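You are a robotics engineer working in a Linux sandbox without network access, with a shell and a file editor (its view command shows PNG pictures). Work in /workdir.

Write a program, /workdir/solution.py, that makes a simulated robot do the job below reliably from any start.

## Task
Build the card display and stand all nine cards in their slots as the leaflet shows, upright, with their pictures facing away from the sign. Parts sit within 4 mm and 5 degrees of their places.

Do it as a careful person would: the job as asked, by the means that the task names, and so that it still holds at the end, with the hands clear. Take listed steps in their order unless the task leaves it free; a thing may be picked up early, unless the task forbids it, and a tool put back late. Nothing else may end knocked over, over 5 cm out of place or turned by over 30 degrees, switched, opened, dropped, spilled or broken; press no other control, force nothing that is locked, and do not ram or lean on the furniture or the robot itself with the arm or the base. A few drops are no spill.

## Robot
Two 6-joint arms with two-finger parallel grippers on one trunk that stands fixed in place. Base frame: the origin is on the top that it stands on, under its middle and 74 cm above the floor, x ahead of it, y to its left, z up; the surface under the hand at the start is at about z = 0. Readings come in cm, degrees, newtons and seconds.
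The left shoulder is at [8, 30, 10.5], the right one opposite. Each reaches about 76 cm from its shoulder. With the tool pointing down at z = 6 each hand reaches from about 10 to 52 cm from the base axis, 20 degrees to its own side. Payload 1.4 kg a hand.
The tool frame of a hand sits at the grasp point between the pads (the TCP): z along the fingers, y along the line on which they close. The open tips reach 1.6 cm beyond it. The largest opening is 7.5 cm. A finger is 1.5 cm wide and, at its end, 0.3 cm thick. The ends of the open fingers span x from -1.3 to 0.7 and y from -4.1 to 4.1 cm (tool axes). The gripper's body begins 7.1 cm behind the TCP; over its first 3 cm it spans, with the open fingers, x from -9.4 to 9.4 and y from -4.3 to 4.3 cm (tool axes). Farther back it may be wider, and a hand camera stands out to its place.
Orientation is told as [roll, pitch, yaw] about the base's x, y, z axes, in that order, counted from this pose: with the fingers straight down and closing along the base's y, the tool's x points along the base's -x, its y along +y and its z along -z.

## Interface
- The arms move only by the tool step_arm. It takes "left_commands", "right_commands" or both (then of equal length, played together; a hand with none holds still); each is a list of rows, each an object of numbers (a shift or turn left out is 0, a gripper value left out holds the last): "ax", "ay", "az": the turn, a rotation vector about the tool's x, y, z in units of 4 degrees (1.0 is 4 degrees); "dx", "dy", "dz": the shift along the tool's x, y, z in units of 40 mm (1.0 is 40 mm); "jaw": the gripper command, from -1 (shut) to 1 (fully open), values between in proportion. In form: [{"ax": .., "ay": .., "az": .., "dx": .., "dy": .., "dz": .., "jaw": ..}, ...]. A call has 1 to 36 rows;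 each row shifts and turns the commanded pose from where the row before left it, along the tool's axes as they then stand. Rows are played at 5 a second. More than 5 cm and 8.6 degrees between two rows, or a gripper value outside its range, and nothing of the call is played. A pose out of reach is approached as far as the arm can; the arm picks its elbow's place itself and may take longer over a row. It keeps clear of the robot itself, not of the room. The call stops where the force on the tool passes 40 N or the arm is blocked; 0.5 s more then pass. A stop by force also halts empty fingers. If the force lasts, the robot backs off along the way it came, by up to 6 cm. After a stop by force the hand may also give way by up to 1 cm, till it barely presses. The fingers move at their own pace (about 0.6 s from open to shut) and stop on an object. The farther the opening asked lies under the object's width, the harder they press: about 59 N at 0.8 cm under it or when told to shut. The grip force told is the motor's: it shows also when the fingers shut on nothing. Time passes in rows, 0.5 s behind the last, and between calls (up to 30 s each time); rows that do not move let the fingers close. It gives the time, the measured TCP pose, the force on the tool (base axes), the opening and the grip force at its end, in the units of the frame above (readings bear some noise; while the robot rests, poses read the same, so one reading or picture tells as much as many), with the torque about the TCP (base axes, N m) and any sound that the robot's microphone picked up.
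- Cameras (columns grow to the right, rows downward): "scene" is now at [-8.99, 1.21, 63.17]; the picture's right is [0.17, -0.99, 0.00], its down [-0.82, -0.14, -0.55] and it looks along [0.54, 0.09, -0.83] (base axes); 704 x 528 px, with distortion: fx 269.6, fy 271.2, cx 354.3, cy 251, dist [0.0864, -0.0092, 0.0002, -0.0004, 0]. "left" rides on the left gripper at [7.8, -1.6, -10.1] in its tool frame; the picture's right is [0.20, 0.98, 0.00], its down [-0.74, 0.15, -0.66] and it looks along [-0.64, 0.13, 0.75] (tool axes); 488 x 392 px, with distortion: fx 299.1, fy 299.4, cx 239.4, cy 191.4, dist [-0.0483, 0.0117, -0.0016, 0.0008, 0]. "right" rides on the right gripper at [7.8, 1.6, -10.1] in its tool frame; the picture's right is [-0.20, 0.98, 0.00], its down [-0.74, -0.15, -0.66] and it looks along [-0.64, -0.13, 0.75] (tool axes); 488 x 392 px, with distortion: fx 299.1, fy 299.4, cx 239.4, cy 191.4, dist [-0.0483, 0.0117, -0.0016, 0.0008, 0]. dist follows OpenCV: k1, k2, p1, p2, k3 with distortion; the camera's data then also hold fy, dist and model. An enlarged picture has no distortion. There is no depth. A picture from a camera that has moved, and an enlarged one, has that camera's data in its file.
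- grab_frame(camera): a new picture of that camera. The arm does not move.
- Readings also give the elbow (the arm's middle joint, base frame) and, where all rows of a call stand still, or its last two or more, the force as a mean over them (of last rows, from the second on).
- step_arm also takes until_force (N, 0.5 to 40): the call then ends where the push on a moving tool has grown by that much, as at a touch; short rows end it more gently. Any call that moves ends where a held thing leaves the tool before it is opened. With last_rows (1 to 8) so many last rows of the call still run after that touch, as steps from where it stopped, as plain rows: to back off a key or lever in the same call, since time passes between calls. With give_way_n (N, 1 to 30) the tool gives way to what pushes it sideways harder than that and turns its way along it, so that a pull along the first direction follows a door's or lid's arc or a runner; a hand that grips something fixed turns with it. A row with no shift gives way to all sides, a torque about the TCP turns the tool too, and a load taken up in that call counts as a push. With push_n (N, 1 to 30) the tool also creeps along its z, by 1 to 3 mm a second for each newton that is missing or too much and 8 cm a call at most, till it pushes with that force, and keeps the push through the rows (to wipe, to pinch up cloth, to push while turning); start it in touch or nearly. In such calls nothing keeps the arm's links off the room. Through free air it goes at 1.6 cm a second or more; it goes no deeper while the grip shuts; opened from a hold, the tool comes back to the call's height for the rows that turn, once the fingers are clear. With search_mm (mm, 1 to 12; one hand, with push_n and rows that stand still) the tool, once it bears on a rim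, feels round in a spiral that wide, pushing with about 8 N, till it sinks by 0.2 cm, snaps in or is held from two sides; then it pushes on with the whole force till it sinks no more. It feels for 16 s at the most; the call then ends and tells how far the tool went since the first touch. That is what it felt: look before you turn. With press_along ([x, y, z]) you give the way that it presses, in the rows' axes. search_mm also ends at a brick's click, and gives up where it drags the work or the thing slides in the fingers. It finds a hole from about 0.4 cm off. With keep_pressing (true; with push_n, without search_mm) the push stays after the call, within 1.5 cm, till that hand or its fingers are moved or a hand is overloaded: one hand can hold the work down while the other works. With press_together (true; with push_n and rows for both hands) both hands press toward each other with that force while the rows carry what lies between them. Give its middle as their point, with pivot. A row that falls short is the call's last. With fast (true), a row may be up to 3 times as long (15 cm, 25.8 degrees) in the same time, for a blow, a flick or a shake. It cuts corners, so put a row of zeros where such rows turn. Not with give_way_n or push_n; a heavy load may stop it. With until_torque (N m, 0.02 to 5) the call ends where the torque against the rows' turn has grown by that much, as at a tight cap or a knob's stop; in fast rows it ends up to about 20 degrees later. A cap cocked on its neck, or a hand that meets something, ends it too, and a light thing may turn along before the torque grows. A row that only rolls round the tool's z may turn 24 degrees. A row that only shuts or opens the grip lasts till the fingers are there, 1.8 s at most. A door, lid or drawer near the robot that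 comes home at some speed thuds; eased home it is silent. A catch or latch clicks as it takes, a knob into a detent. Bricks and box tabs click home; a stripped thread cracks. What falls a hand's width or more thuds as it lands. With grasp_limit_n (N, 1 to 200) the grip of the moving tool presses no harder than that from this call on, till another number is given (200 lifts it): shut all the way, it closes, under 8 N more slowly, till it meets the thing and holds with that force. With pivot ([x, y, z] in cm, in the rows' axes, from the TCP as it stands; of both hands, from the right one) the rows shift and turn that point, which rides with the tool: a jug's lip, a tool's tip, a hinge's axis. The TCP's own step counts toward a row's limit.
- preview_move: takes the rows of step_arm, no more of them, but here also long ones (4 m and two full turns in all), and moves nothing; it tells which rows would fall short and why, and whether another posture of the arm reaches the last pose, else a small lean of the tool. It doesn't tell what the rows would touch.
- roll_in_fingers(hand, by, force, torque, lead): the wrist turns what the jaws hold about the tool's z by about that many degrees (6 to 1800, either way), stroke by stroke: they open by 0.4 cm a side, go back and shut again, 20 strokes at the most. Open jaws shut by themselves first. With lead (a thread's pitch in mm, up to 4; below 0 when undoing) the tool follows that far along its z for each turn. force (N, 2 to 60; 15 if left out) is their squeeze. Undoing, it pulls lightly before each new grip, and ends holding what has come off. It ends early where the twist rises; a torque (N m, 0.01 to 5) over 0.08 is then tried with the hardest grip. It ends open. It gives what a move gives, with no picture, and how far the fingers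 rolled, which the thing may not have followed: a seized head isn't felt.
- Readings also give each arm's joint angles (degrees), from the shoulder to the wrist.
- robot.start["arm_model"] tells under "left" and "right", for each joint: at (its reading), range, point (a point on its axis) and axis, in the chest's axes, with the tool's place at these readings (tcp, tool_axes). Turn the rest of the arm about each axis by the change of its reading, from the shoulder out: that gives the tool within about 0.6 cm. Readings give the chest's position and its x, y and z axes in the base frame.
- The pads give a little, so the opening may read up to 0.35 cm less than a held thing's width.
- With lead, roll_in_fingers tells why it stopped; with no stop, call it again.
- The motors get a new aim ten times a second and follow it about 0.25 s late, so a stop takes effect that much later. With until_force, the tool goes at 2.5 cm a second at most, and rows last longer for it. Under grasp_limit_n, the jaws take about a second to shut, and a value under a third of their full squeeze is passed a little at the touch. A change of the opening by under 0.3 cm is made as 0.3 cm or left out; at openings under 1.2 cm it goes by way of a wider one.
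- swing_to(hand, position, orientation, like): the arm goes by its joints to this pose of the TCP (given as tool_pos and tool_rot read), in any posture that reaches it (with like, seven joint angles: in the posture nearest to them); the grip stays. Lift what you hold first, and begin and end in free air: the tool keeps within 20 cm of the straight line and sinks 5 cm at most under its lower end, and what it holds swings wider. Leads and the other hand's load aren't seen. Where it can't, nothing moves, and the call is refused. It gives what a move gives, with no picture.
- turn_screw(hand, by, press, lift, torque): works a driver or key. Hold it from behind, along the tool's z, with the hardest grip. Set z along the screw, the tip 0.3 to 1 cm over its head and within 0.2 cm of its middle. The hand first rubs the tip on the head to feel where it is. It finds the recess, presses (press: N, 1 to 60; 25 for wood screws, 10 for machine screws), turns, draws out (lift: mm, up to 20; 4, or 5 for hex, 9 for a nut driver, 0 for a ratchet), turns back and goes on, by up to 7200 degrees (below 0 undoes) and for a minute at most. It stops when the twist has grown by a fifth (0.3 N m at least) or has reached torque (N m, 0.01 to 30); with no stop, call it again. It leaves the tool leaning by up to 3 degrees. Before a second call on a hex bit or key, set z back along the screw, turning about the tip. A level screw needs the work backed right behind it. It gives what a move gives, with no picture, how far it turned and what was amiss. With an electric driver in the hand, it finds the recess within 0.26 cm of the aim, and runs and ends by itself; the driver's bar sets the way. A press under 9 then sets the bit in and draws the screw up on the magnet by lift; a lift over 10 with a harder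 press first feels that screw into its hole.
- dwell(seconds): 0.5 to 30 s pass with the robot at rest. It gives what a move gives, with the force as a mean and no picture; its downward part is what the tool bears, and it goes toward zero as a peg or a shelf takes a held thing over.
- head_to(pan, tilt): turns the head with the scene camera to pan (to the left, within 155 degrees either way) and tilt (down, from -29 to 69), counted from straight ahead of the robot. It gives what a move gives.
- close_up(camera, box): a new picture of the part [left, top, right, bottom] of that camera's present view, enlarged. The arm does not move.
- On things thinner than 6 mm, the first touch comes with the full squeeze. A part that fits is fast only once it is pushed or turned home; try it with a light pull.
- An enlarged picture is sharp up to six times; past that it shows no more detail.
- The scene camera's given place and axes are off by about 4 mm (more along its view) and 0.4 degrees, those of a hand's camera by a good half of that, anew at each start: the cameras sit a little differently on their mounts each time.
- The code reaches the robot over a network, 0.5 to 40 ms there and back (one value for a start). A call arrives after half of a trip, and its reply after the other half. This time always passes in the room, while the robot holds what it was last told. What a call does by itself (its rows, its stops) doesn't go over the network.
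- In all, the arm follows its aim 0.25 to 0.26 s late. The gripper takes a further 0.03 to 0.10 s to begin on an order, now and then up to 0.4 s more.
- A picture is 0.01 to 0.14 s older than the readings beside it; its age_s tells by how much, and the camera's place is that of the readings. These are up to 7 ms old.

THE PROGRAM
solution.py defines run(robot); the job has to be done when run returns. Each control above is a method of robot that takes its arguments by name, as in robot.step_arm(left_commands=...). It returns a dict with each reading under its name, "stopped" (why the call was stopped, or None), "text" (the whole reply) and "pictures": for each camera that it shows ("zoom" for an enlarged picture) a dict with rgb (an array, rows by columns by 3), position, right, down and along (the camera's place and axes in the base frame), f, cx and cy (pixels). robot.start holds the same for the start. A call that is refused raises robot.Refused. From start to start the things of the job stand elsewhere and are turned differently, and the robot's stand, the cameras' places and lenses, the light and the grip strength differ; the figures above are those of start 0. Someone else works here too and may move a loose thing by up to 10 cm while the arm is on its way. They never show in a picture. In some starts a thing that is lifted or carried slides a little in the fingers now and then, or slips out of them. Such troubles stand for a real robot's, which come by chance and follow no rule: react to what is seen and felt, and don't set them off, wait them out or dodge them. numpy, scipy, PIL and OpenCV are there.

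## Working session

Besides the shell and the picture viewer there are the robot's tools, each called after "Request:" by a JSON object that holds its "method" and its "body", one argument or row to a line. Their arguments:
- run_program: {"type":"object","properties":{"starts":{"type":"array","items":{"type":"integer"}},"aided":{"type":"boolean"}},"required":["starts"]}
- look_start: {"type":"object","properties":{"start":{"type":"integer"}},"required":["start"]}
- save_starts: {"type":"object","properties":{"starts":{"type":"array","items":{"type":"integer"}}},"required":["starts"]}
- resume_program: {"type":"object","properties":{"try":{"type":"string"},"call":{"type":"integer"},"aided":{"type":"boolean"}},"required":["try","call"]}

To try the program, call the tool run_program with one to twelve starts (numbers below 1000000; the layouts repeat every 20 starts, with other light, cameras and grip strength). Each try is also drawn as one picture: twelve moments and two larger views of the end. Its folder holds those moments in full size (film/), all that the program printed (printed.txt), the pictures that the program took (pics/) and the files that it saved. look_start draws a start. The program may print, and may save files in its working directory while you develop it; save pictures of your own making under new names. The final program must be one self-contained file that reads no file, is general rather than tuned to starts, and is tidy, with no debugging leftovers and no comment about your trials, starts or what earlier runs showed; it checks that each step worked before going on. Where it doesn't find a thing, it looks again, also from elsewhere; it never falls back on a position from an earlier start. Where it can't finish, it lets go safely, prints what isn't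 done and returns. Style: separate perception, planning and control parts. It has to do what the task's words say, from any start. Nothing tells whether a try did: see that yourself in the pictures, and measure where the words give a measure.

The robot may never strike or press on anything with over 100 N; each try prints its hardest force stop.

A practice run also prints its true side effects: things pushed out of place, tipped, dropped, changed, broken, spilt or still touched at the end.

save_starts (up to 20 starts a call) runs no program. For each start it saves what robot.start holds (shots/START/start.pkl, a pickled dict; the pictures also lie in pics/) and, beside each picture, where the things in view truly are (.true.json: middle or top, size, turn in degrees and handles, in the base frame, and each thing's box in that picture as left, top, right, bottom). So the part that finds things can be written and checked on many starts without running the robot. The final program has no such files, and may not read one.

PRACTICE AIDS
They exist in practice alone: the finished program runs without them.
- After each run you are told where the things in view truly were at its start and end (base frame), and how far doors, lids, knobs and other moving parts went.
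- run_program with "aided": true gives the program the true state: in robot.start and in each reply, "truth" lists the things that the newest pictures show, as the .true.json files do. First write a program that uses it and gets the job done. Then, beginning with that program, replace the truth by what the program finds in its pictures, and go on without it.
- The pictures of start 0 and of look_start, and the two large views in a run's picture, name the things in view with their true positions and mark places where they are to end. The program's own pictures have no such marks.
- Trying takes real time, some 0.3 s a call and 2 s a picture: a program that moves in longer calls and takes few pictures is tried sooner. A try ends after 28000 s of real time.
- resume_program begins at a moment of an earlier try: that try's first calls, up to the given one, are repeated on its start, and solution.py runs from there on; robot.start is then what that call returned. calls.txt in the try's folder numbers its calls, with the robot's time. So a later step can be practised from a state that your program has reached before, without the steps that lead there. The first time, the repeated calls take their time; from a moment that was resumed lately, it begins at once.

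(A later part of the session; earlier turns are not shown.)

```bash
cd /workdir; cat src/50_planning* src/55_sliding*
```

```text
# ======================================================================================
# Planning
# ======================================================================================

LEVERS = np.array([1.0, 1.0, 0.8, 0.5, 0.4, 0.3])     # about how many cm a degree of each joint sweeps
TRUNK = balls((0, 0, 0), (-4, 0, 60), 16, 5.5)
WIDE_GAP, NARROW_GAP, LEAST_GAP, LEAST_SLACK = 2.8, 1.3, 0.15, 1.5

# Gaps to the leaflet, and what they count as. It is known less exactly than the rest, so more room is
# kept where there is some; where there is none, the room that the arms' models allow in excess is given up.
LEAFLET_GAPS = (-20.0, -0.8, 0.1, 0.9, 2.0, 3.5, 200.0), (-19.0, 0.13, 0.25, 0.55, 1.3, 2.8, 199.0)


class Room:
    """All that one arm has to keep clear of."""

    def __init__(self, world, arm, ignore=(), other_arm=True):
        self.arm = arm
        things = [thing for thing in world.things() if thing not in ignore and arm.tool not in thing.lineage()]
        self.poses, self.halves = world.boxes(things)
        self.of_leaflet = np.repeat([t.name == "leaflet" for t in things], [len(t.shape.boxes) for t in things]) > 0
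        feet = [balls(each.chain.foot * (1, 1, 0.3), each.chain.foot, 2, 6.0) for each in world.arms.values()]
        self.rounds = np.vstack([TRUNK] + feet)
        for each in world.arms.values():
            if each is not arm and other_arm:
                self.add_arm(each, each.joints, each.opening)

    def add_arm(self, arm, joints, opening):
        centres, radii = arm.balls(joints, opening)
        count = sum(map(len, arm.links))
        keep = (np.arange(len(radii)) < count) | (np.arange(len(radii)) % 2 == 0)
        rows = np.concatenate([centres, np.broadcast_to(radii[:, None] + 1.2, centres.shape[:-1] + (1,))], -1)
        self.rounds = np.vstack([self.rounds, rows[..., keep, :].reshape(-1, 4)])

    def distances(self, centres, radii, rounds=True):
        """How far each ball is from the nearest thing, or from the table top."""
        points = centres.reshape(-1, 3).astype(np.float32)
        result, to_leaflet = points[:, 2].copy(), np.zeros(len(points), np.float32)
        to_box = inverse(self.poses).astype(np.float32)
        turns, shifts = to_box[:, :3, :3].transpose(2, 1, 0).reshape(3, -1), to_box[:, :3, 3].T.ravel()
        halves, middles = self.halves.T.ravel().astype(np.float32), self.rounds[:, :3].T.astype(np.float32)
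        for first in range(0, len(points), 2000):
            some, nearest = points[first:first + 2000], result[first:first + 2000]
            beyond = np.maximum(np.abs(some @ turns + shifts) - halves, 0).reshape(len(some), 3, -1)
            squares = np.einsum("nik,nik->nk", beyond, beyond)
            to_leaflet[first:first + 2000] = np.sqrt(squares[:, self.of_leaflet].min(1, initial=1e4))
            squares[:, self.of_leaflet] = 1e4
            np.minimum(nearest, np.sqrt(squares.min(1, initial=1e4)), out=nearest)
            if rounds:
                squares = (some * some).sum(1)[:, None] - 2 * some @ middles + (middles * middles).sum(0)
                np.minimum(nearest, (np.sqrt(np.abs(squares)) - self.rounds[:, 3].astype(np.float32)).min(1), out=nearest)
        gaps, leaflet_gaps = (each.reshape(centres.shape[:-1]) - radii for each in (result, to_leaflet))
        return np.minimum(gaps, np.interp(leaflet_gaps, *LEAFLET_GAPS))

    def gaps(self, joints, opening, load=None):
        """The arm's least distance from everything in each posture, with the part that it carries."""
        if not len(joints):
            return np.zeros(0)
        centres, radii = self.arm.balls(joints, opening)
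        upper = len(self.arm.links[0])
        hand = sum(map(len, self.arm.links[:3]))
        radii = radii + np.where(np.arange(len(radii)) < hand, 0.6, 0.0)
        if load is not None:
            centres = np.concatenate([centres, transform(self.arm.true_tool(joints), load)], -2)
            radii = np.r_[radii, np.full(len(load), 0.15)]
        folded = np.linalg.norm(centres[:, hand:, None] - centres[:, None, :upper], axis=-1).min(-1)
        return np.minimum.reduce([self.distances(centres[:, upper:], radii[upper:]).min(-1),
                                  self.distances(centres[:, :upper], radii[:upper], rounds=False).min(-1),
                                  (folded - radii[hand:] - radii[0]).min(-1)])


def close_to_home(arm, postures):
    """Walls are not modelled, so the hand goes no farther out than the work itself makes it."""
    tools = arm.true_tool(postures)
    return np.linalg.norm(tools[..., :2, 3] - arm.chain.foot[:2], axis=-1) < 56


def joint_line(a, b, step):
    return line(a, b, 2 + int(np.linalg.norm((b - a) * LEVERS) / step))


class Router:
    """Finds a way through the room from one posture to another."""

    def __init__(self, room, opening, gap, random):
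        self.room, self.opening, self.gap, self.random, self.load = room, opening, gap, random, room.arm.load()

    def reach(self, a, b):
        """The last free posture on the line from a to b. The gap asked for narrows towards the way's ends."""
        postures = joint_line(a, b, 1.2)
        from_ends = np.linalg.norm((postures[:, None] - self.ends) * LEVERS, axis=-1)
        wanted = np.minimum(np.interp(from_ends, (10, 16), (0.75, self.gap)), self.end_gaps - 0.1 + 0.12 * from_ends).min(1)
        for first in range(1, len(postures), 12):
            some = slice(first, first + 12)
            fine = ((self.room.gaps(postures[some], self.opening, self.load) > wanted[some])
                    & (self.room.arm.slack(postures[some]) > self.least_slack))
            if not fine.all():
                return postures[max(first + fine.argmin() - 2, 0)]
        return b

    def free(self, a, b):
        return self.reach(a, b) is b

    def route(self, start, goal, tries):
        self.set_ends(start, goal)
        if self.free(start, goal):
            return [start, goal]
        out, back = self.escape(start), self.escape(goal)
        way = self.connect(out[-1], back[-1], tries)
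        return way and out[:-1] + way + back[-2::-1]

    def set_ends(self, start, goal):
        self.ends = np.array([start, goal])
        self.end_gaps = self.room.gaps(self.ends, self.opening, self.load)
        self.least_slack = min(self.room.arm.slack(self.ends).min() - 1, 0.0)

    def escape(self, posture):
        """Moves out of a tight place, each to where there is the most room: short ones, or long ones in the pads' plane."""
        way, arm, random = [posture], self.room.arm, self.random
        shares = np.arange(1, 13)[:, None, None] / 12
        for _ in range(6):
            gap = self.room.gaps(way[-1][None], self.opening, self.load)[0]
            if gap > self.gap:
                break
            steps = unit(random.standard_normal((80, 6))) / LEVERS * random.uniform(1, 4, (80, 1))
            slides = pose(shares * random.normal(0, 7, (200, 3)) * (1, 0, 1), shares * random.normal(0, 0.2, (200, 1)) * Y)
            moves = np.concatenate([way[-1] + shares * steps, arm.solve(arm.true_tool(way[-1]) @ slides)], 1)
            moves = moves[:, (arm.slack(moves).min(0) > min(arm.slack(way[-1]) - 0.5, 1.0))
                          & (np.abs(moves[-1] - way[-1]).max(1) < 50)]
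            for index in (11, 5, 2, 8, 0, 1, 3, 4, 6, 7, 9, 10):
                least = gap + 0.03 if index == 11 else min(gap - 0.05, 0.75)
                moves = moves[:, self.room.gaps(moves[index], self.opening, self.load) > least]
            if moves.size:
                lengths = np.linalg.norm((moves[-1] - way[-1]) * LEVERS, axis=1)
                best = np.argmax(np.minimum(self.room.gaps(moves[-1], self.opening, self.load), self.gap + 1.2) - 0.02 * lengths)
                way += list(moves[3::4, best] if lengths[best] > 4 else moves[-1:, best])
        return way

    def connect(self, start, goal, tries):
        self.set_ends(start, goal)
        if self.free(start, goal):
            return [start, goal]
        trees, arm = [[(start, None)], [(goal, None)]], self.room.arm
        for attempt in range(tries):
            grown, other = trees[attempt % 2], trees[1 - attempt % 2]
            middle = grown[self.random.integers(len(grown))][0] if attempt % 4 < 2 else (start + goal) / 2
            scatter = self.random.uniform(5, 20 + attempt / 15) * self.random.standard_normal(6) / np.sqrt(LEVERS)
            aim = np.clip(middle + scatter - np.abs(scatter[1]) * np.eye(6)[1], TRUE_LOW + 5, TRUE_HIGH - 5)
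            if arm.slack(aim) > 0 and close_to_home(arm, aim):
                reached = self.grow(grown, aim)
                if reached is not None and self.grow(other, reached) is reached:
                    halves = [self.branch(tree) for tree in trees]
                    return self.shortened(halves[0][::-1] + halves[1][1:])
        return None

    def grow(self, tree, aim):
        nearest = np.linalg.norm((np.array([posture for posture, _ in tree]) - aim) * LEVERS, axis=1).argmin()
        reached = self.reach(tree[nearest][0], aim)
        if reached is not aim and np.linalg.norm((reached - tree[nearest][0]) * LEVERS) < 2:
            return None
        tree.append((reached, nearest))
        return reached

    @staticmethod
    def branch(tree):
        postures, index = [], len(tree) - 1
        while index is not None:
            posture, index = tree[index]
            postures.append(posture)
        return postures

    def shortened(self, way):
        for _ in range(3):
            index = 1
            while index < len(way) - 1:
                before, corner, after = way[index - 1:index + 2]
                if self.free(before, after):
                    del way[index]
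                    continue
                pulled = corner + self.random.uniform(0.2, 0.6, 6) * ((before + after) / 2 - corner)
                if self.free(before, pulled) and self.free(pulled, after):
                    way[index] = pulled
                index += 1
        return way


FINGER_ROOM = 2.0          # how much wider than a part the fingers open
PAD_POINTS = np.array([(x, 0, z) for x in (-0.5, 0.4) for z in (1.3, 0.7, 0.0, -0.7)])
MOUTH_GAP = 0.45           # how far over its mouth a part is aimed before it goes in
TILTS = np.array([0, -7, 7, -14, 14]) * DEG       # a part that lies loose rolls into line with the pads


def finger_opening(width):
    return min(width + FINGER_ROOM, OPEN)


def box_distances(points, poses, halves):
    """How far each point is from the nearest of these boxes."""
    local = np.einsum("kij,...j->...ki", inverse(poses)[:, :3, :3], points) + inverse(poses)[:, :3, 3]
    return np.linalg.norm(np.maximum(np.abs(local) - halves, 0), axis=-1).min(-1)


class Grips:
    """Ways for one arm to hold a part: tool poses in the part's frame, widths, and how good each is."""

    def __init__(self, poses, widths, merits):
        self.poses, self.widths, self.merits = poses, widths, merits

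    @classmethod
    def of(cls, arm, shape, poses, widths, least_overlap):
        """Those whose pads lie well on the part while the gripper's body keeps off it."""
        body = arm.links[-1]
        gaps = (box_distances(transform(poses, body[:, :3]), shape.boxes, shape.halves) - body[:, 3]).min(1)
        overlap = (box_distances(transform(poses, PAD_POINTS), shape.boxes, shape.halves) < 0.02).mean(1)
        twist = shape.weight * np.linalg.norm(np.cross(poses[:, :3, 3] - shape.middle, poses[:, :3, 1]), axis=1) / 100
        return cls(poses, widths, -0.6 * (1 - overlap) - (twist / 0.14) ** 2)[(gaps > 0.7) & (overlap > least_overlap)]

    def __len__(self):
        return len(self.poses)

    def __add__(self, other):
        return Grips(np.r_[self.poses, other.poses], np.r_[self.widths, other.widths], np.r_[self.merits, other.merits])

    def __getitem__(self, index):
        return Grips(self.poses[index], self.widths[index], self.merits[index])


class Station:
    """Each grip's worth where a part is taken or left, with the tool's pose and its way off with open fingers."""

    def __init__(self, room, shape, where, depth, grips):
        arm, count = room.arm, len(grips)
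        tilts = TILTS if depth == 0 else TILTS[:1]
        rolled = pose(shape.middle, np.outer(tilts, shape.long_axis)) @ pose(-shape.middle)
        turns = (rolled[:, None] @ shape.turns).reshape(-1, 4, 4)
        tools = (where @ turns[:, None] @ grips.poses).reshape(-1, 4, 4)
        widths, rise = np.tile(grips.widths, len(turns)), (depth + MOUTH_GAP) * Z
        slack = np.minimum(*(arm.slack(arm.solve(each)) for each in (tools, shifted(tools, rise))))
        ranks = np.argsort(np.argsort(-np.minimum(slack, 30).reshape(-1, count), 0), 0).ravel()
        gaps, exits = np.full(len(tools), -9.0), np.zeros((len(tools), 3))
        for width in np.unique(widths):
            chosen = np.flatnonzero((slack > LEAST_SLACK) & (ranks < 12) & (widths == width))
            gaps[chosen], exits[chosen] = self.clearances(room, tools[chosen], width, rise)
        merits = np.where(gaps > LEAST_GAP, -0.4 / np.maximum(gaps, 0.1) - 3.0 / np.clip(slack, 1, 15), -np.inf)
        merits -= np.repeat((tilts / TILTS.max()) ** 2, len(shape.turns) * count)
        best = merits.reshape(-1, count).argmax(0) * count + np.arange(count)
        self.merits, self.tools, self.exits = merits[best], tools[best], exits[best]

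    @staticmethod
    def clearances(room, tools, width, rise):
        arm, opening = room.arm, finger_opening(width)
        gaps, exits = room.gaps(arm.solve(tools), opening), np.zeros((len(tools), 3))
        for share in (0.0, 0.5, 1.0):
            free = gaps > LEAST_GAP
            gaps[free] = np.minimum(gaps[free], room.gaps(arm.solve(shifted(tools[free], share * rise)), width))
        back, best = -tools[:, :3, 2], np.full(len(tools), -9.0)
        for way in (back, unit(back + Z), unit(back * (1, 1, 0.1)), unit(back * (1, 1, 0) + 3 * Z)):
            postures = [arm.solve(shifted(tools, length * way)) for length in (2, 4)]
            open_to_try = np.flatnonzero((gaps > LEAST_GAP) & (best < 0.8) & (arm.slack(postures[1]) > LEAST_SLACK))
            rating = np.minimum(*(room.gaps(each[open_to_try], opening) for each in postures))
            better = rating > best[open_to_try] + 0.1
            exits[open_to_try[better]], best[open_to_try[better]] = way[open_to_try[better]], rating[better]
        return np.minimum(gaps, best + 0.1), exits


def straight_way(room, tool, direction, least, most, opening, load=None):
    """Postures along a straight line: this far at least, and on while there is room."""
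    lengths = np.linspace(0, most, 2 + int(most / 0.5))
    postures = room.arm.solve(shifted(tool, np.outer(lengths, direction)))
    slack = room.arm.slack(postures)
    gaps = room.gaps(postures, opening, load)
    fine = (slack > 0.5) & ((lengths <= least + 0.01) | (gaps > np.minimum(np.maximum.accumulate(gaps), 1.0) - 0.05))
    return postures[:max(1, int(np.cumprod(fine).sum()))]
< truncated lines 276-430 >
...eting = self.meeting(part, giver, taker)
                if taker.meeting is None:
                    alike = [np.abs(stage.poses[:, :3, :3] - leg.grip[:3, :3]).max((1, 2)) < 0.3
                             for stage, leg in ((stages[k], giver), (stages[k + 1], taker))]
                    tables[k][np.ix_(*alike)] = -np.inf
                    break
            else:
                return totals.max(), legs
        return None

    def meeting(self, part, giver, taker, tries=25000):
        """A pose of the part in the air at which both arms reach their grips with room to spare."""
        poses = pose(self.random.uniform(MEETING_LOW, MEETING_HIGH, (tries, 3)),
                     Rotation.random(tries, self.random).as_rotvec()) @ pose(-part.shape.middle)
        merits = np.zeros(tries)
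        for back, leg in itertools.product((0, 5), (giver, taker)):
            slack = leg.arm.slack(leg.arm.solve(poses @ leg.grip @ pose(-back * Z)))
            poses, merits = poses[slack > 5], (merits - 1 / np.clip(slack, 1, 20))[slack > 5]
        merits -= 0.003 * poses[:, 2, 3]
        for where in poses[np.argsort(-merits)[:60]]:
            if all(self.has_room(part, where, *legs) for legs in ((giver, taker), (taker, giver))):
                return where
        return None

    def has_room(self, part, where, leg, other_leg):
        arm, other = leg.arm, other_leg.arm
        room, opening = Room(self.world, arm, [part], other_arm=False), finger_opening(leg.width)
        postures = arm.solve(where @ leg.grip @ pose(np.outer((0, -5), Z)))
        if room.gaps(postures, opening, transform(inverse(leg.grip), part.shape.skin)).min() < 2.5:
            return False
        (centres, radii), (others, other_radii) = (arm.balls(postures, opening),
                                                   other.balls(other.solve(where @ other_leg.grip), opening))
        links = sum(map(len, arm.links[:3]))
        gaps = np.linalg.norm(centres[:, :links, None] - others, axis=-1) - radii[:links, None] - other_radii
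        return gaps.min() > 2.5 and box_distances(transform(inverse(where), centres[0, :links]), part.shape.boxes,
                                                  part.shape.halves).min() > 6.5


def aim_for(place, base):
    """Where a part has to go: its place, moved along with the parts that it sits on."""
    nominal = base.pose() @ place.local
    wanted = transform(nominal, place.ends)
    actual = np.array([point if support is None else
                       transform(support.part.pose() @ inverse(base.pose() @ support.local), point[None])[0]
                       for point, support in zip(wanted, place.supports)])
    turn = np.cross(unit(wanted[1] - wanted[0]), unit(actual[1] - actual[0]))
    return pose(actual.mean(0), turn) @ pose(-wanted.mean(0)) @ nominal


def push_stroke(card, seat):
    """Between which two poses beside its seat a hand works that pushes a leaning card upright."""
    top = transform(inverse(seat) @ card.pose(), CARD_HEIGHT * Z[None])[0, 1]
    return seat @ pose(0.7 * top * Y), seat @ pose(-0.2 * np.sign(top) * Y)


def pushing(grips):
    """Those of a card's grips that serve to push it, best at the middle of its top. They may lean away from the sign."""
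    grips, top = grips[grips.poses[:, 2, 3] > 7], pose(CARD_HEIGHT * Z)
    merits = grips.merits + 0.4 * (grips.poses[:, 2, 3] - CARD_HEIGHT) - 0.25 * np.abs(grips.poses[:, 0, 3])
    upright, leaning, steep = (Grips(top @ pose(turn=lean * DEG * X) @ inverse(top) @ grips.poses, grips.widths, merits - lean / 11)
                               for lean in (0, 6, 12))
    return upright + leaning + steep


def next_aim(misses, capture):
    """Where a part most likely goes in, given where it did not and how far off it may be."""
    grid = np.stack(np.meshgrid(*[np.linspace(-3, 3, 31)] * 2, indexing="ij"), -1)
    chance = (1 + np.sum(grid ** 2, -1) / 1.5) ** -3.0
    for miss in misses:
        chance *= 1 - 0.8 * np.exp(-np.sum((grid - miss / capture) ** 4, -1))
    return grid.reshape(-1, 2)[ndimage.gaussian_filter(chance, 3.0).argmax()] * capture


def resting_posture(room, random, tries=20000):
    """A free posture in which the held part is just over the bare table, and lies as flat as it can."""
    arm, part = room.arm, room.arm.held()
    tools = pose(random.uniform(MEETING_LOW, MEETING_HIGH, (tries, 3)) * (1, 2, 0), Rotation.random(tries, random).as_rotvec())
    tools = tools[tools[:, 2, 2] < -0.3]
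    tools = shifted(tools, np.outer(0.7 - transform(tools, arm.load())[..., 2].min(1), Z))
    postures = arm.solve(tools[np.argsort((tools @ part.local @ pose(part.shape.middle))[:, 2, 3])])
    postures = postures[arm.slack(postures) > 8]
    return next(iter(postures[room.gaps(postures, finger_opening(part.width), arm.load()) > 0.5]), None)


def viewpoints(room, target, distances, random, count, ceiling=0.0):
    """Free postures from which the arm's camera has the target in the open part of its picture."""
    arm, tries = room.arm, 30000
    rise, around = np.arcsin(random.uniform(0.2, 1, tries)), random.uniform(0, 2 * np.pi, tries)
    back = np.c_[np.cos(rise) * np.cos(around), np.cos(rise) * np.sin(around), np.sin(rise)]
    right = unit(np.cross(back, random.standard_normal((tries, 3))))
    cameras = from_axes(right, np.cross(right, back), -back, target + back * random.uniform(*distances, (tries, 1)))
    cameras = cameras @ pose(turn=np.c_[random.uniform(-24, -10, tries), random.uniform(-12, 12, tries),
                                        np.zeros(tries)] * DEG)
    postures = arm.solve(cameras @ inverse(arm.camera.local))
    postures = postures[arm.slack(postures) > 6]
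    postures = postures[close_to_home(arm, postures)]
    centres, radii = arm.balls(postures, arm.opening)
    upper = len(arm.links[0])
    lowest = (centres[:, upper:, 2] - radii[upper:]).min(1)
    postures = postures[(lowest > ceiling) & ((postures[:, 1] < 15) | (ceiling == 0))][:4 * count]
    return postures[room.gaps(postures, arm.opening) > 2.0][:count]


def gain_of_view(world, arm, posture, things, matter, points=None):
    """How much surer a picture of these points from this posture would make us of what matters (rows of unknowns)."""
    now, moved = arm.read, np.abs(posture - arm.joints).max() > 0.1
    arm.read = arm.reading(posture)
    samples = Samples(world, Sight(arm, points), things, 9.0)
    rates = samples.rates(world) if len(samples.rows) > 8 else np.zeros((0, len(world.covariance)))
    arm.read = now
    if not len(rates):
        return 0.0
    rates = np.linalg.qr(rates * np.sqrt(samples.trust() / 2)[:, None], mode="r")
    covariance = world.covariance.copy()
    if moved:
        covariance[arm.tool.unknowns], covariance[:, arm.tool.unknowns] = 0, 0
        covariance[arm.tool.unknowns, arm.tool.unknowns] = np.diag(JOINT_PLAY ** 2)
    cross = matter @ covariance @ rates.T
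    before = np.eye(len(matter)) + matter @ covariance @ matter.T
    after = before - cross @ np.linalg.solve(np.eye(len(rates)) + rates @ covariance @ rates.T, cross.T)
    return 0.5 * (np.linalg.slogdet(before)[1] - np.linalg.slogdet(after)[1])


WORK_DISTANCE, WORK_BEARING, WORK_TURN = 37.5, 21 * DEG, 30 * DEG     # where the right arm reaches every place
WALL_X, WALL_WIDTH, WALL_OPENING, WALL_DEPTH = 13.24, 1.52, 2.05, 1.1    # the base's wall outside a slot


def flat_poses(rows, height=0.0):
    """Poses from rows of x, y and yaw."""
    cosine, sine = np.cos(rows[..., 2:]), np.sin(rows[..., 2:])
    return from_axes(cosine * X + sine * Y, cosine * Y - sine * X, Z, rows * (1, 1, 0) + height * Z)


def flat_row(p):
    return np.r_[p[:2, 3], yaw_of(p)]


def footprint_gaps(poses, shape, things):
    """How far a shape at each of these poses is from the things, seen from above; below zero where they overlap."""
    half, gaps = np.ptp(shape.skin, axis=0)[:2] / 2, np.full(poses.shape[:-2], 50.0)
    for thing in things:
        frame = flat_poses(flat_row(thing.pose()))
        outline = transform(inverse(frame) @ thing.pose(), thing.shape.skin)
        other = np.ptp(outline, axis=0)[:2] / 2
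        relative = inverse(frame @ pose((outline.min(0) + outline.max(0)) / 2)) @ poses
        turn, shift = relative[..., :2, :2], relative[..., :2, 3]
        apart = np.maximum(np.abs(shift) - other - np.abs(turn) @ half,
                           np.abs(np.einsum("...ij,...i->...j", turn, shift)) - half - other @ np.abs(turn))
        gaps = np.minimum(gaps, apart.max(-1))
    return gaps


def awkwardness(rows, arm):
    """How far these places of the base are from the one that suits the arm best."""
    x, y = np.moveaxis(rows[..., :2] - arm.chain.foot[:2], -1, 0)
    bearing = np.arctan2(y, x)
    turn = (rows[..., 2] - bearing - WORK_TURN + np.pi) % (2 * np.pi) - np.pi
    return ((np.hypot(x, y) - WORK_DISTANCE) / 2) ** 2 + ((bearing - WORK_BEARING) / 0.12) ** 2 + (turn / 0.12) ** 2


def base_way(world, base, arm, random):
    """Poses through which to slide the base to where the arm can build on it, and how much better that place is."""
    start = flat_row(base.pose())
    others = [root for root in world.roots() if root is not base]
    share = np.linspace(0, 1, 41)[:, None]
    blend = np.array([1, 4, 6, 4, 1]) * share ** np.arange(5) * (1 - share) ** np.arange(4, -1, -1)

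    def place_costs(rows, gaps):
        return awkwardness(rows, arm) + 2 * np.maximum(1.0 - gaps, 0) ** 2

    def costs(controls):
        ways = blend @ controls
        gaps = footprint_gaps(flat_poses(ways), base.shape, others)
        steps = np.linalg.norm(np.diff(ways, axis=1) * (1, 1, 14), axis=-1)
        return (place_costs(ways[:, -1], gaps[:, -1]) + 0.05 * np.sqrt(len(share) * (steps ** 2).sum(1))
                + 0.15 * (np.maximum(1.0 - gaps[:, 1:], 0) ** 2 * steps).sum(1))

    goal = arm.chain.foot[:2] + WORK_DISTANCE * np.array([np.cos(WORK_BEARING), np.sin(WORK_BEARING)])
    turn = (WORK_BEARING + WORK_TURN - start[2]) % (2 * np.pi)
    options = []
    for way_round in (turn, turn - 2 * np.pi):
        mean, scatter = line(start, np.r_[goal, start[2] + way_round], 5), np.outer((0, 1, 1, 1, 0.5), (5, 5, 0.25))
        for _ in range(25):
            tries = mean + scatter * random.standard_normal((300, 5, 3))
            best = tries[np.argsort(costs(tries))[:25]]
            mean, scatter = best.mean(0), 0.5 * (scatter + best.std(0))
        options.append(mean)
    way = blend @ options[np.argmin(costs(np.array(options)))]
    before, after = place_costs(way[[0, -1]], footprint_gaps(flat_poses(way[[0, -1]]), base.shape, others))
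    return flat_poses(way), before - after


def wall_stroke(world, base, way):
    """The arm and the pinch on a wall of the base that go farthest along the way, and how far they go."""
    grips = np.array([pose((side * WALL_X, y, BASE_TOP - WALL_DEPTH), lean * DEG * X) @ pose(turn=yaw * DEG * Z)
                      @ from_axes(-X, Y, -Z, FINGER_TIP * Z)
                      for side in (-1, 1) for y in (-6, -2, 2) for lean in (-12, 0, 12) for yaw in (-90, 90)])
    options = []
    for arm in world.arms.values():
        room = Room(world, arm, world.family(base), other_arm=False)
        postures = arm.solve(way[:, None] @ grips)
        slack = np.minimum(arm.slack(postures), arm.slack(arm.solve(shifted(way[:, None] @ grips, 3 * Z))))
        fine = np.cumprod(slack > 6, 0).astype(bool)
        fine[fine] = room.gaps(postures[fine], WALL_OPENING) > 0.3
        fine = np.cumprod(fine, 0).astype(bool)
        merits = fine.sum(0) + 0.2 * np.where(fine, slack, 25).min(0).clip(0, 25) * fine[0] + 4 * grips[:, 2, 2] ** 2
        options.append((merits.max(), fine.sum(0)[merits.argmax()], arm, grips[merits.argmax()]))
    _, count, arm, grip = max(options, key=lambda option: option[0])
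    return arm, grip, way[:count]


def fingertip_poses(arm, point, random, tries=40000):
    """Tool poses within reach, leaning every way, whose shut fingers just touch a level surface at this point."""
    tools = (pose(point, np.c_[random.uniform(-1.1, 1.1, (tries, 2)), np.zeros(tries)])
             @ pose(turn=np.outer(random.uniform(-np.pi, np.pi, tries), Z)) @ from_axes(-X, Y, -Z, FINGER_TIP * Z))
    tools = tools[arm.slack(arm.solve(tools)) > 5][:2500]
    corners = transform(tools, np.array([(x, y, FINGER_TIP) for x in (-0.7, 0.7) for y in (-0.3, 0.3)]))
    return shifted(tools, point - corners[np.arange(len(tools)), corners[..., 2].argmin(1)])


RAKE_POINT, RAKE_PIVOT = 11.5, 6.0       # a shelf that is pulled near one end turns about a point towards the other
RAKE_DEPTH = 0.6


def rake_stroke(world, arm, part, random):
    """Tool poses in which the shut fingers, set down behind a shelf, swing its near end closer; and the shelf's poses."""
    now = part.pose()
    middle = flat_poses(flat_row(now @ pose(part.shape.middle)), transform(now, part.shape.skin)[:, 2].min())
    end, face = np.sign(transform(inverse(middle), arm.chain.foot[None])[0, :2])
    _, far_side, top = np.abs(transform(inverse(middle) @ now, part.shape.skin)).max(0)
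    pivot, tip = transform(middle, np.array([(-end * RAKE_PIVOT, 0, 0), (end * RAKE_POINT, -face * far_side, top - RAKE_DEPTH)]))
    swings, towards = pose(pivot, np.outer(np.arange(0, 31, 1.0) * DEG * end * face, Z)) @ pose(-pivot), face * middle[:3, 1]
    loose = [thing for thing in world.things() if thing.shape.weight and thing is not part]
    free = footprint_gaps(shifted(swings @ middle, 1.4 * towards), part.shape, loose) > 1.6
    swings = swings[:int(np.cumprod(free).sum())]
    if len(swings) < 7:
        return None, None
    tools, fingers = fingertip_poses(arm, tip, random), finger_balls(0.0)
    behind = np.zeros(len(tools))
    for _ in range(14):
        points = transform(shifted(tools, -np.outer(behind, towards)), fingers[:, :3])
        behind += 0.15 * ((box_distances(points, *world.boxes([part])) - fingers[:, 3]).min(1) < 0.25)
    tools, room = shifted(tools, -np.outer(behind, towards)), Room(world, arm, [part], other_arm=False)
    shifts = np.vstack([np.zeros(3), transform(swings, tip[None])[:, 0] - tip + 0.7 * towards])
    slack, gaps = np.full(len(tools), 15.0), np.where(behind < 2.0, 0.6, 0.0)
    for shift in np.vstack([shifts[::6], shifts[-1], shifts[[0, -1]] + 3 * Z]):
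        postures = arm.solve(shifted(tools, shift))
        slack = np.minimum(slack, arm.slack(postures))
        fine = (slack > 2) & (gaps > LEAST_GAP)
        gaps[fine] = np.minimum(gaps[fine], room.gaps(postures[fine], 0.0))
    fine = (slack > 2) & (gaps > LEAST_GAP)
    if not fine.any():
        return None, None
    merits = -1.5 * behind[fine] - 0.3 / gaps[fine] - 3 / slack[fine]
    say('rake',fine.sum(),'gap %.2f slack %.1f behind %.2f'%tuple(v[fine][merits.argmax()] for v in (gaps,slack,behind)),'swing',len(swings),tools[fine][merits.argmax()][:3,2]@middle[:3,:3])  # dbg
    return shifted(tools[fine][merits.argmax()], shifts), swings @ now
```

```bash
cd /workdir; sed -n 272,435p src/50_planning*
```

```text
    slack = room.arm.slack(postures)
    gaps = room.gaps(postures, opening, load)
    fine = (slack > 0.5) & ((lengths <= least + 0.01) | (gaps > np.minimum(np.maximum.accumulate(gaps), 1.0) - 0.05))
    return postures[:max(1, int(np.cumprod(fine).sum()))]


class GripperSpace:
    """How far each point near a gripper is from it, so that two grips on one part are quickly compared."""
    LOW, HIGH, CELL = np.array([-18.0, -10, -30]), np.array([16.0, 10, 8]), 0.5

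    def __init__(self, arm, opening):
        wrist = balls((-4.4, 0, -20), (-4.4, 0, -24), 2, 6.0)
        self.balls = np.vstack([arm.links[-1], finger_balls(opening), wrist])
        axes = [np.arange(low, high, self.CELL, dtype=np.float32) for low, high in zip(self.LOW, self.HIGH)]
        self.field = np.full([len(axis) for axis in axes], 9, np.float32)
        for *centre, radius in self.balls.astype(np.float32):
            x, y, z = np.ix_(*((axis - at) ** 2 for axis, at in zip(axes, centre)))
            np.minimum(self.field, np.sqrt(x + y + z) - radius, out=self.field)

    def gaps(self, poses, other, other_poses):
        """The gap between the grippers for each pair of tool poses."""
        result = np.zeros((len(poses), len(other_poses)))
        points = transform(other_poses, other.balls[:, :3]).astype(np.float32)
        for row, to_tool in zip(result, inverse(poses).astype(np.float32)):
            cells = np.rint((points @ to_tool[:3, :3].T + (to_tool[:3, 3] - self.LOW)) / self.CELL).astype(int)
            cells = np.clip(cells, 0, np.array(self.field.shape) - 1)
            row[:] = (self.field[cells[..., 0], cells[..., 1], cells[..., 2]] - other.balls[:, 3]).min(1)
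        return result


MEETING_LOW, MEETING_HIGH = np.array([18.0, -22, 16]), np.array([48.0, 22, 46])
HANDOVER_COST, FAILURE_COST, MOST_GRIPS = 1.3, 1.6, 130


class Leg:
    """One arm's share in moving a part: its grip, and the part's pose when it takes over from the other arm."""

    def __init__(self, arm, grip, width):
        self.arm, self.grip, self.width, self.meeting = arm, grip, width, None

    @classmethod
    def of(cls, arm):
        """The leg on which an arm now is."""
        return cls(arm, inverse(arm.held().local), arm.held().width)

    def grips(self):
        return Grips(self.grip[None], np.array([self.width]), np.zeros(1))


class TransferPlanner:
    """Chooses the grips, and the handovers between them, that get a part from where it is to where it belongs."""

    def __init__(self, world, random):
        self.world, self.random = world, random
        self.arms = list(world.arms.values())
        self.spaces, self.grips = {}, {}
        self.failures = []      # legs in which something went wrong, each with its part

    def space(self, arm, width):
        if (arm, width) not in self.spaces:
            self.spaces[arm, width] = GripperSpace(arm, finger_opening(width))
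        return self.spaces[arm, width]

    def all_grips(self, arm, shape, rescue=False):
        if (arm, shape, rescue) not in self.grips:
            chosen = shape.rescues == rescue
            self.grips[arm, shape, rescue] = Grips.of(arm, shape, shape.grips[chosen], shape.widths[chosen], 0.2 if rescue else 0.3)
        return self.grips[arm, shape, rescue]

    def rated(self, arm, part, where, depth, grips):
        room = Room(self.world, arm, [part], other_arm=False)
        merits = Station(room, part.shape, where, depth, grips).merits if len(grips) else 0.0
        for failed, leg in self.failures:
            if failed is part and leg.arm is arm:
                shifts, turns = size_of(inverse(leg.grip) @ grips.poses)
                merits = merits - FAILURE_COST * np.exp(-(shifts / 2.5) ** 2 - (turns / (20 * DEG)) ** 2)
        return Grips(grips.poses, grips.widths, grips.merits + merits)

    def best_leg(self, part, wheres, depth, choice=lambda grips: grips):
        """The best grip of either arm on a part that stays in its place, and has room at each of these poses."""
        options = []
        for arm in self.arms:
            grips = choice(self.all_grips(arm, part.shape))
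            for where in wheres:
                grips = self.rated(arm, part, where, depth, grips[np.isfinite(grips.merits)])
            options += [(merit, Leg(arm, *grip)) for merit, *grip in zip(grips.merits, grips.poses, grips.widths)]
        merit, leg = max(options, key=lambda option: option[0], default=(-np.inf, None))
        return leg if np.isfinite(merit) else None

    def some(self, grips):
        """The better grips, with chance in the choice so that they differ."""
        order = np.argsort(-grips.merits - self.random.uniform(0, 1, len(grips)))[:MOST_GRIPS]
        return grips[order[np.isfinite(grips.merits[order])]]

    def plan(self, part, where, depth):
        """The legs of the best way found, with its merit."""
        shape, options, starts, ends = part.shape, [], {}, {}
        for arm in self.arms:
            grips = self.all_grips(arm, shape)
            ends[arm] = self.rated(arm, part, where, depth, grips)
            if part.parent not in self.world.tools():
                starts[arm] = self.rated(arm, part, part.pose(), part.depth, grips)
                direct = Grips(grips.poses, grips.widths, starts[arm].merits + ends[arm].merits - grips.merits)
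                if part.pose()[2, 2] < 0.7 and shape.rescues.any():
                    starts[arm] += self.rated(arm, part, part.pose(), part.depth, self.all_grips(arm, shape, rescue=True))
            elif part.parent is arm.tool:
                starts[arm] = Leg.of(arm).grips()
                direct = self.rated(arm, part, where, depth, starts[arm])
            else:
                continue
            best = direct.merits.argmax()
            options.append((direct.merits[best], [Leg(arm, direct.poses[best], direct.widths[best])]))
        merit, legs = max(options, key=lambda option: option[0])
        stages = {arm: [self.some(grips)] for arm, grips in starts.items() if np.isfinite(grips.merits).any()}
        for count in (1, 2, 3):
            for first, before in stages.items():
                arms = [self.arms[(self.arms.index(first) + k) % 2] for k in range(count + 1)]
                if count > 1:
                    before.append(self.some(self.between(arms[-2], shape, before[-1], arms[-3])))
                bound = before[0].merits.max() + ends[arms[-1]].merits.max(initial=-np.inf) - count * HANDOVER_COST
                if bound > merit:
                    found = self.chain(part, arms, before + [self.some(ends[arms[-1]])], merit)
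                    merit, legs = found or (merit, legs)
        return merit, legs if np.isfinite(merit) else None

    def between(self, arm, shape, before, giver):
        """Grips that may serve on the way, rated by the room that they leave to the giver's."""
        grips = self.all_grips(arm, shape)
        grips = grips[self.random.permutation(len(grips))[:3 * MOST_GRIPS]]
        fits = self.pairings(giver, before[:20], arm, grips)
        return Grips(grips.poses, grips.widths, np.where(np.isfinite(fits).any(0), grips.merits, -np.inf))

    def pairings(self, giver, given, taker, taken):
        """The merit of each handover from one of these grips to one of those."""
        gaps = np.zeros((len(given), len(taken)))
        for width, other_width in itertools.product(np.unique(given.widths), np.unique(taken.widths)):
            rows, columns = np.flatnonzero(given.widths == width), np.flatnonzero(taken.widths == other_width)
            gaps[np.ix_(rows, columns)] = self.space(giver, width).gaps(
                given.poses[rows], self.space(taker, other_width), taken.poses[columns])
        return np.where(gaps > 0.8, -0.5 / np.clip(gaps, 0.8, 3.0) - HANDOVER_COST, -np.inf)

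    def chain(self, part, arms, stages, floor):
        """The best run of grips, one from each stage, for whose handovers the arms can meet."""
        if not all(map(len, stages)):
            return None
        tables = [self.pairings(arms[k], stages[k], arms[k + 1], stages[k + 1]) for k in range(len(arms) - 1)]
        for _ in range(12):
            totals, choices = stages[0].merits, []
            for table, stage in zip(tables, stages[1:]):
                choices.append((totals[:, None] + table).argmax(0))
                totals = (totals[:, None] + table).max(0) + stage.merits
            if totals.max() <= floor:
                return None
            picks = [totals.argmax()]
            for choice in choices[::-1]:
                picks.insert(0, choice[picks[0]])
            legs = [Leg(arm, stage.poses[k], stage.widths[k]) for arm, stage, k in zip(arms, stages, picks)]
            for k, (giver, taker) in enumerate(zip(legs, legs[1:])):
                taker.meeting = self.meeting(part, giver, taker)
                if taker.meeting is None:
                    alike = [np.abs(stage.poses[:, :3, :3] - leg.grip[:3, :3]).max((1, 2)) < 0.3
                             for stage, leg in ((stages[k], giver), (stages[k + 1], taker))]
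                    tables[k][np.ix_(*alike)] = -np.inf
                    break
```

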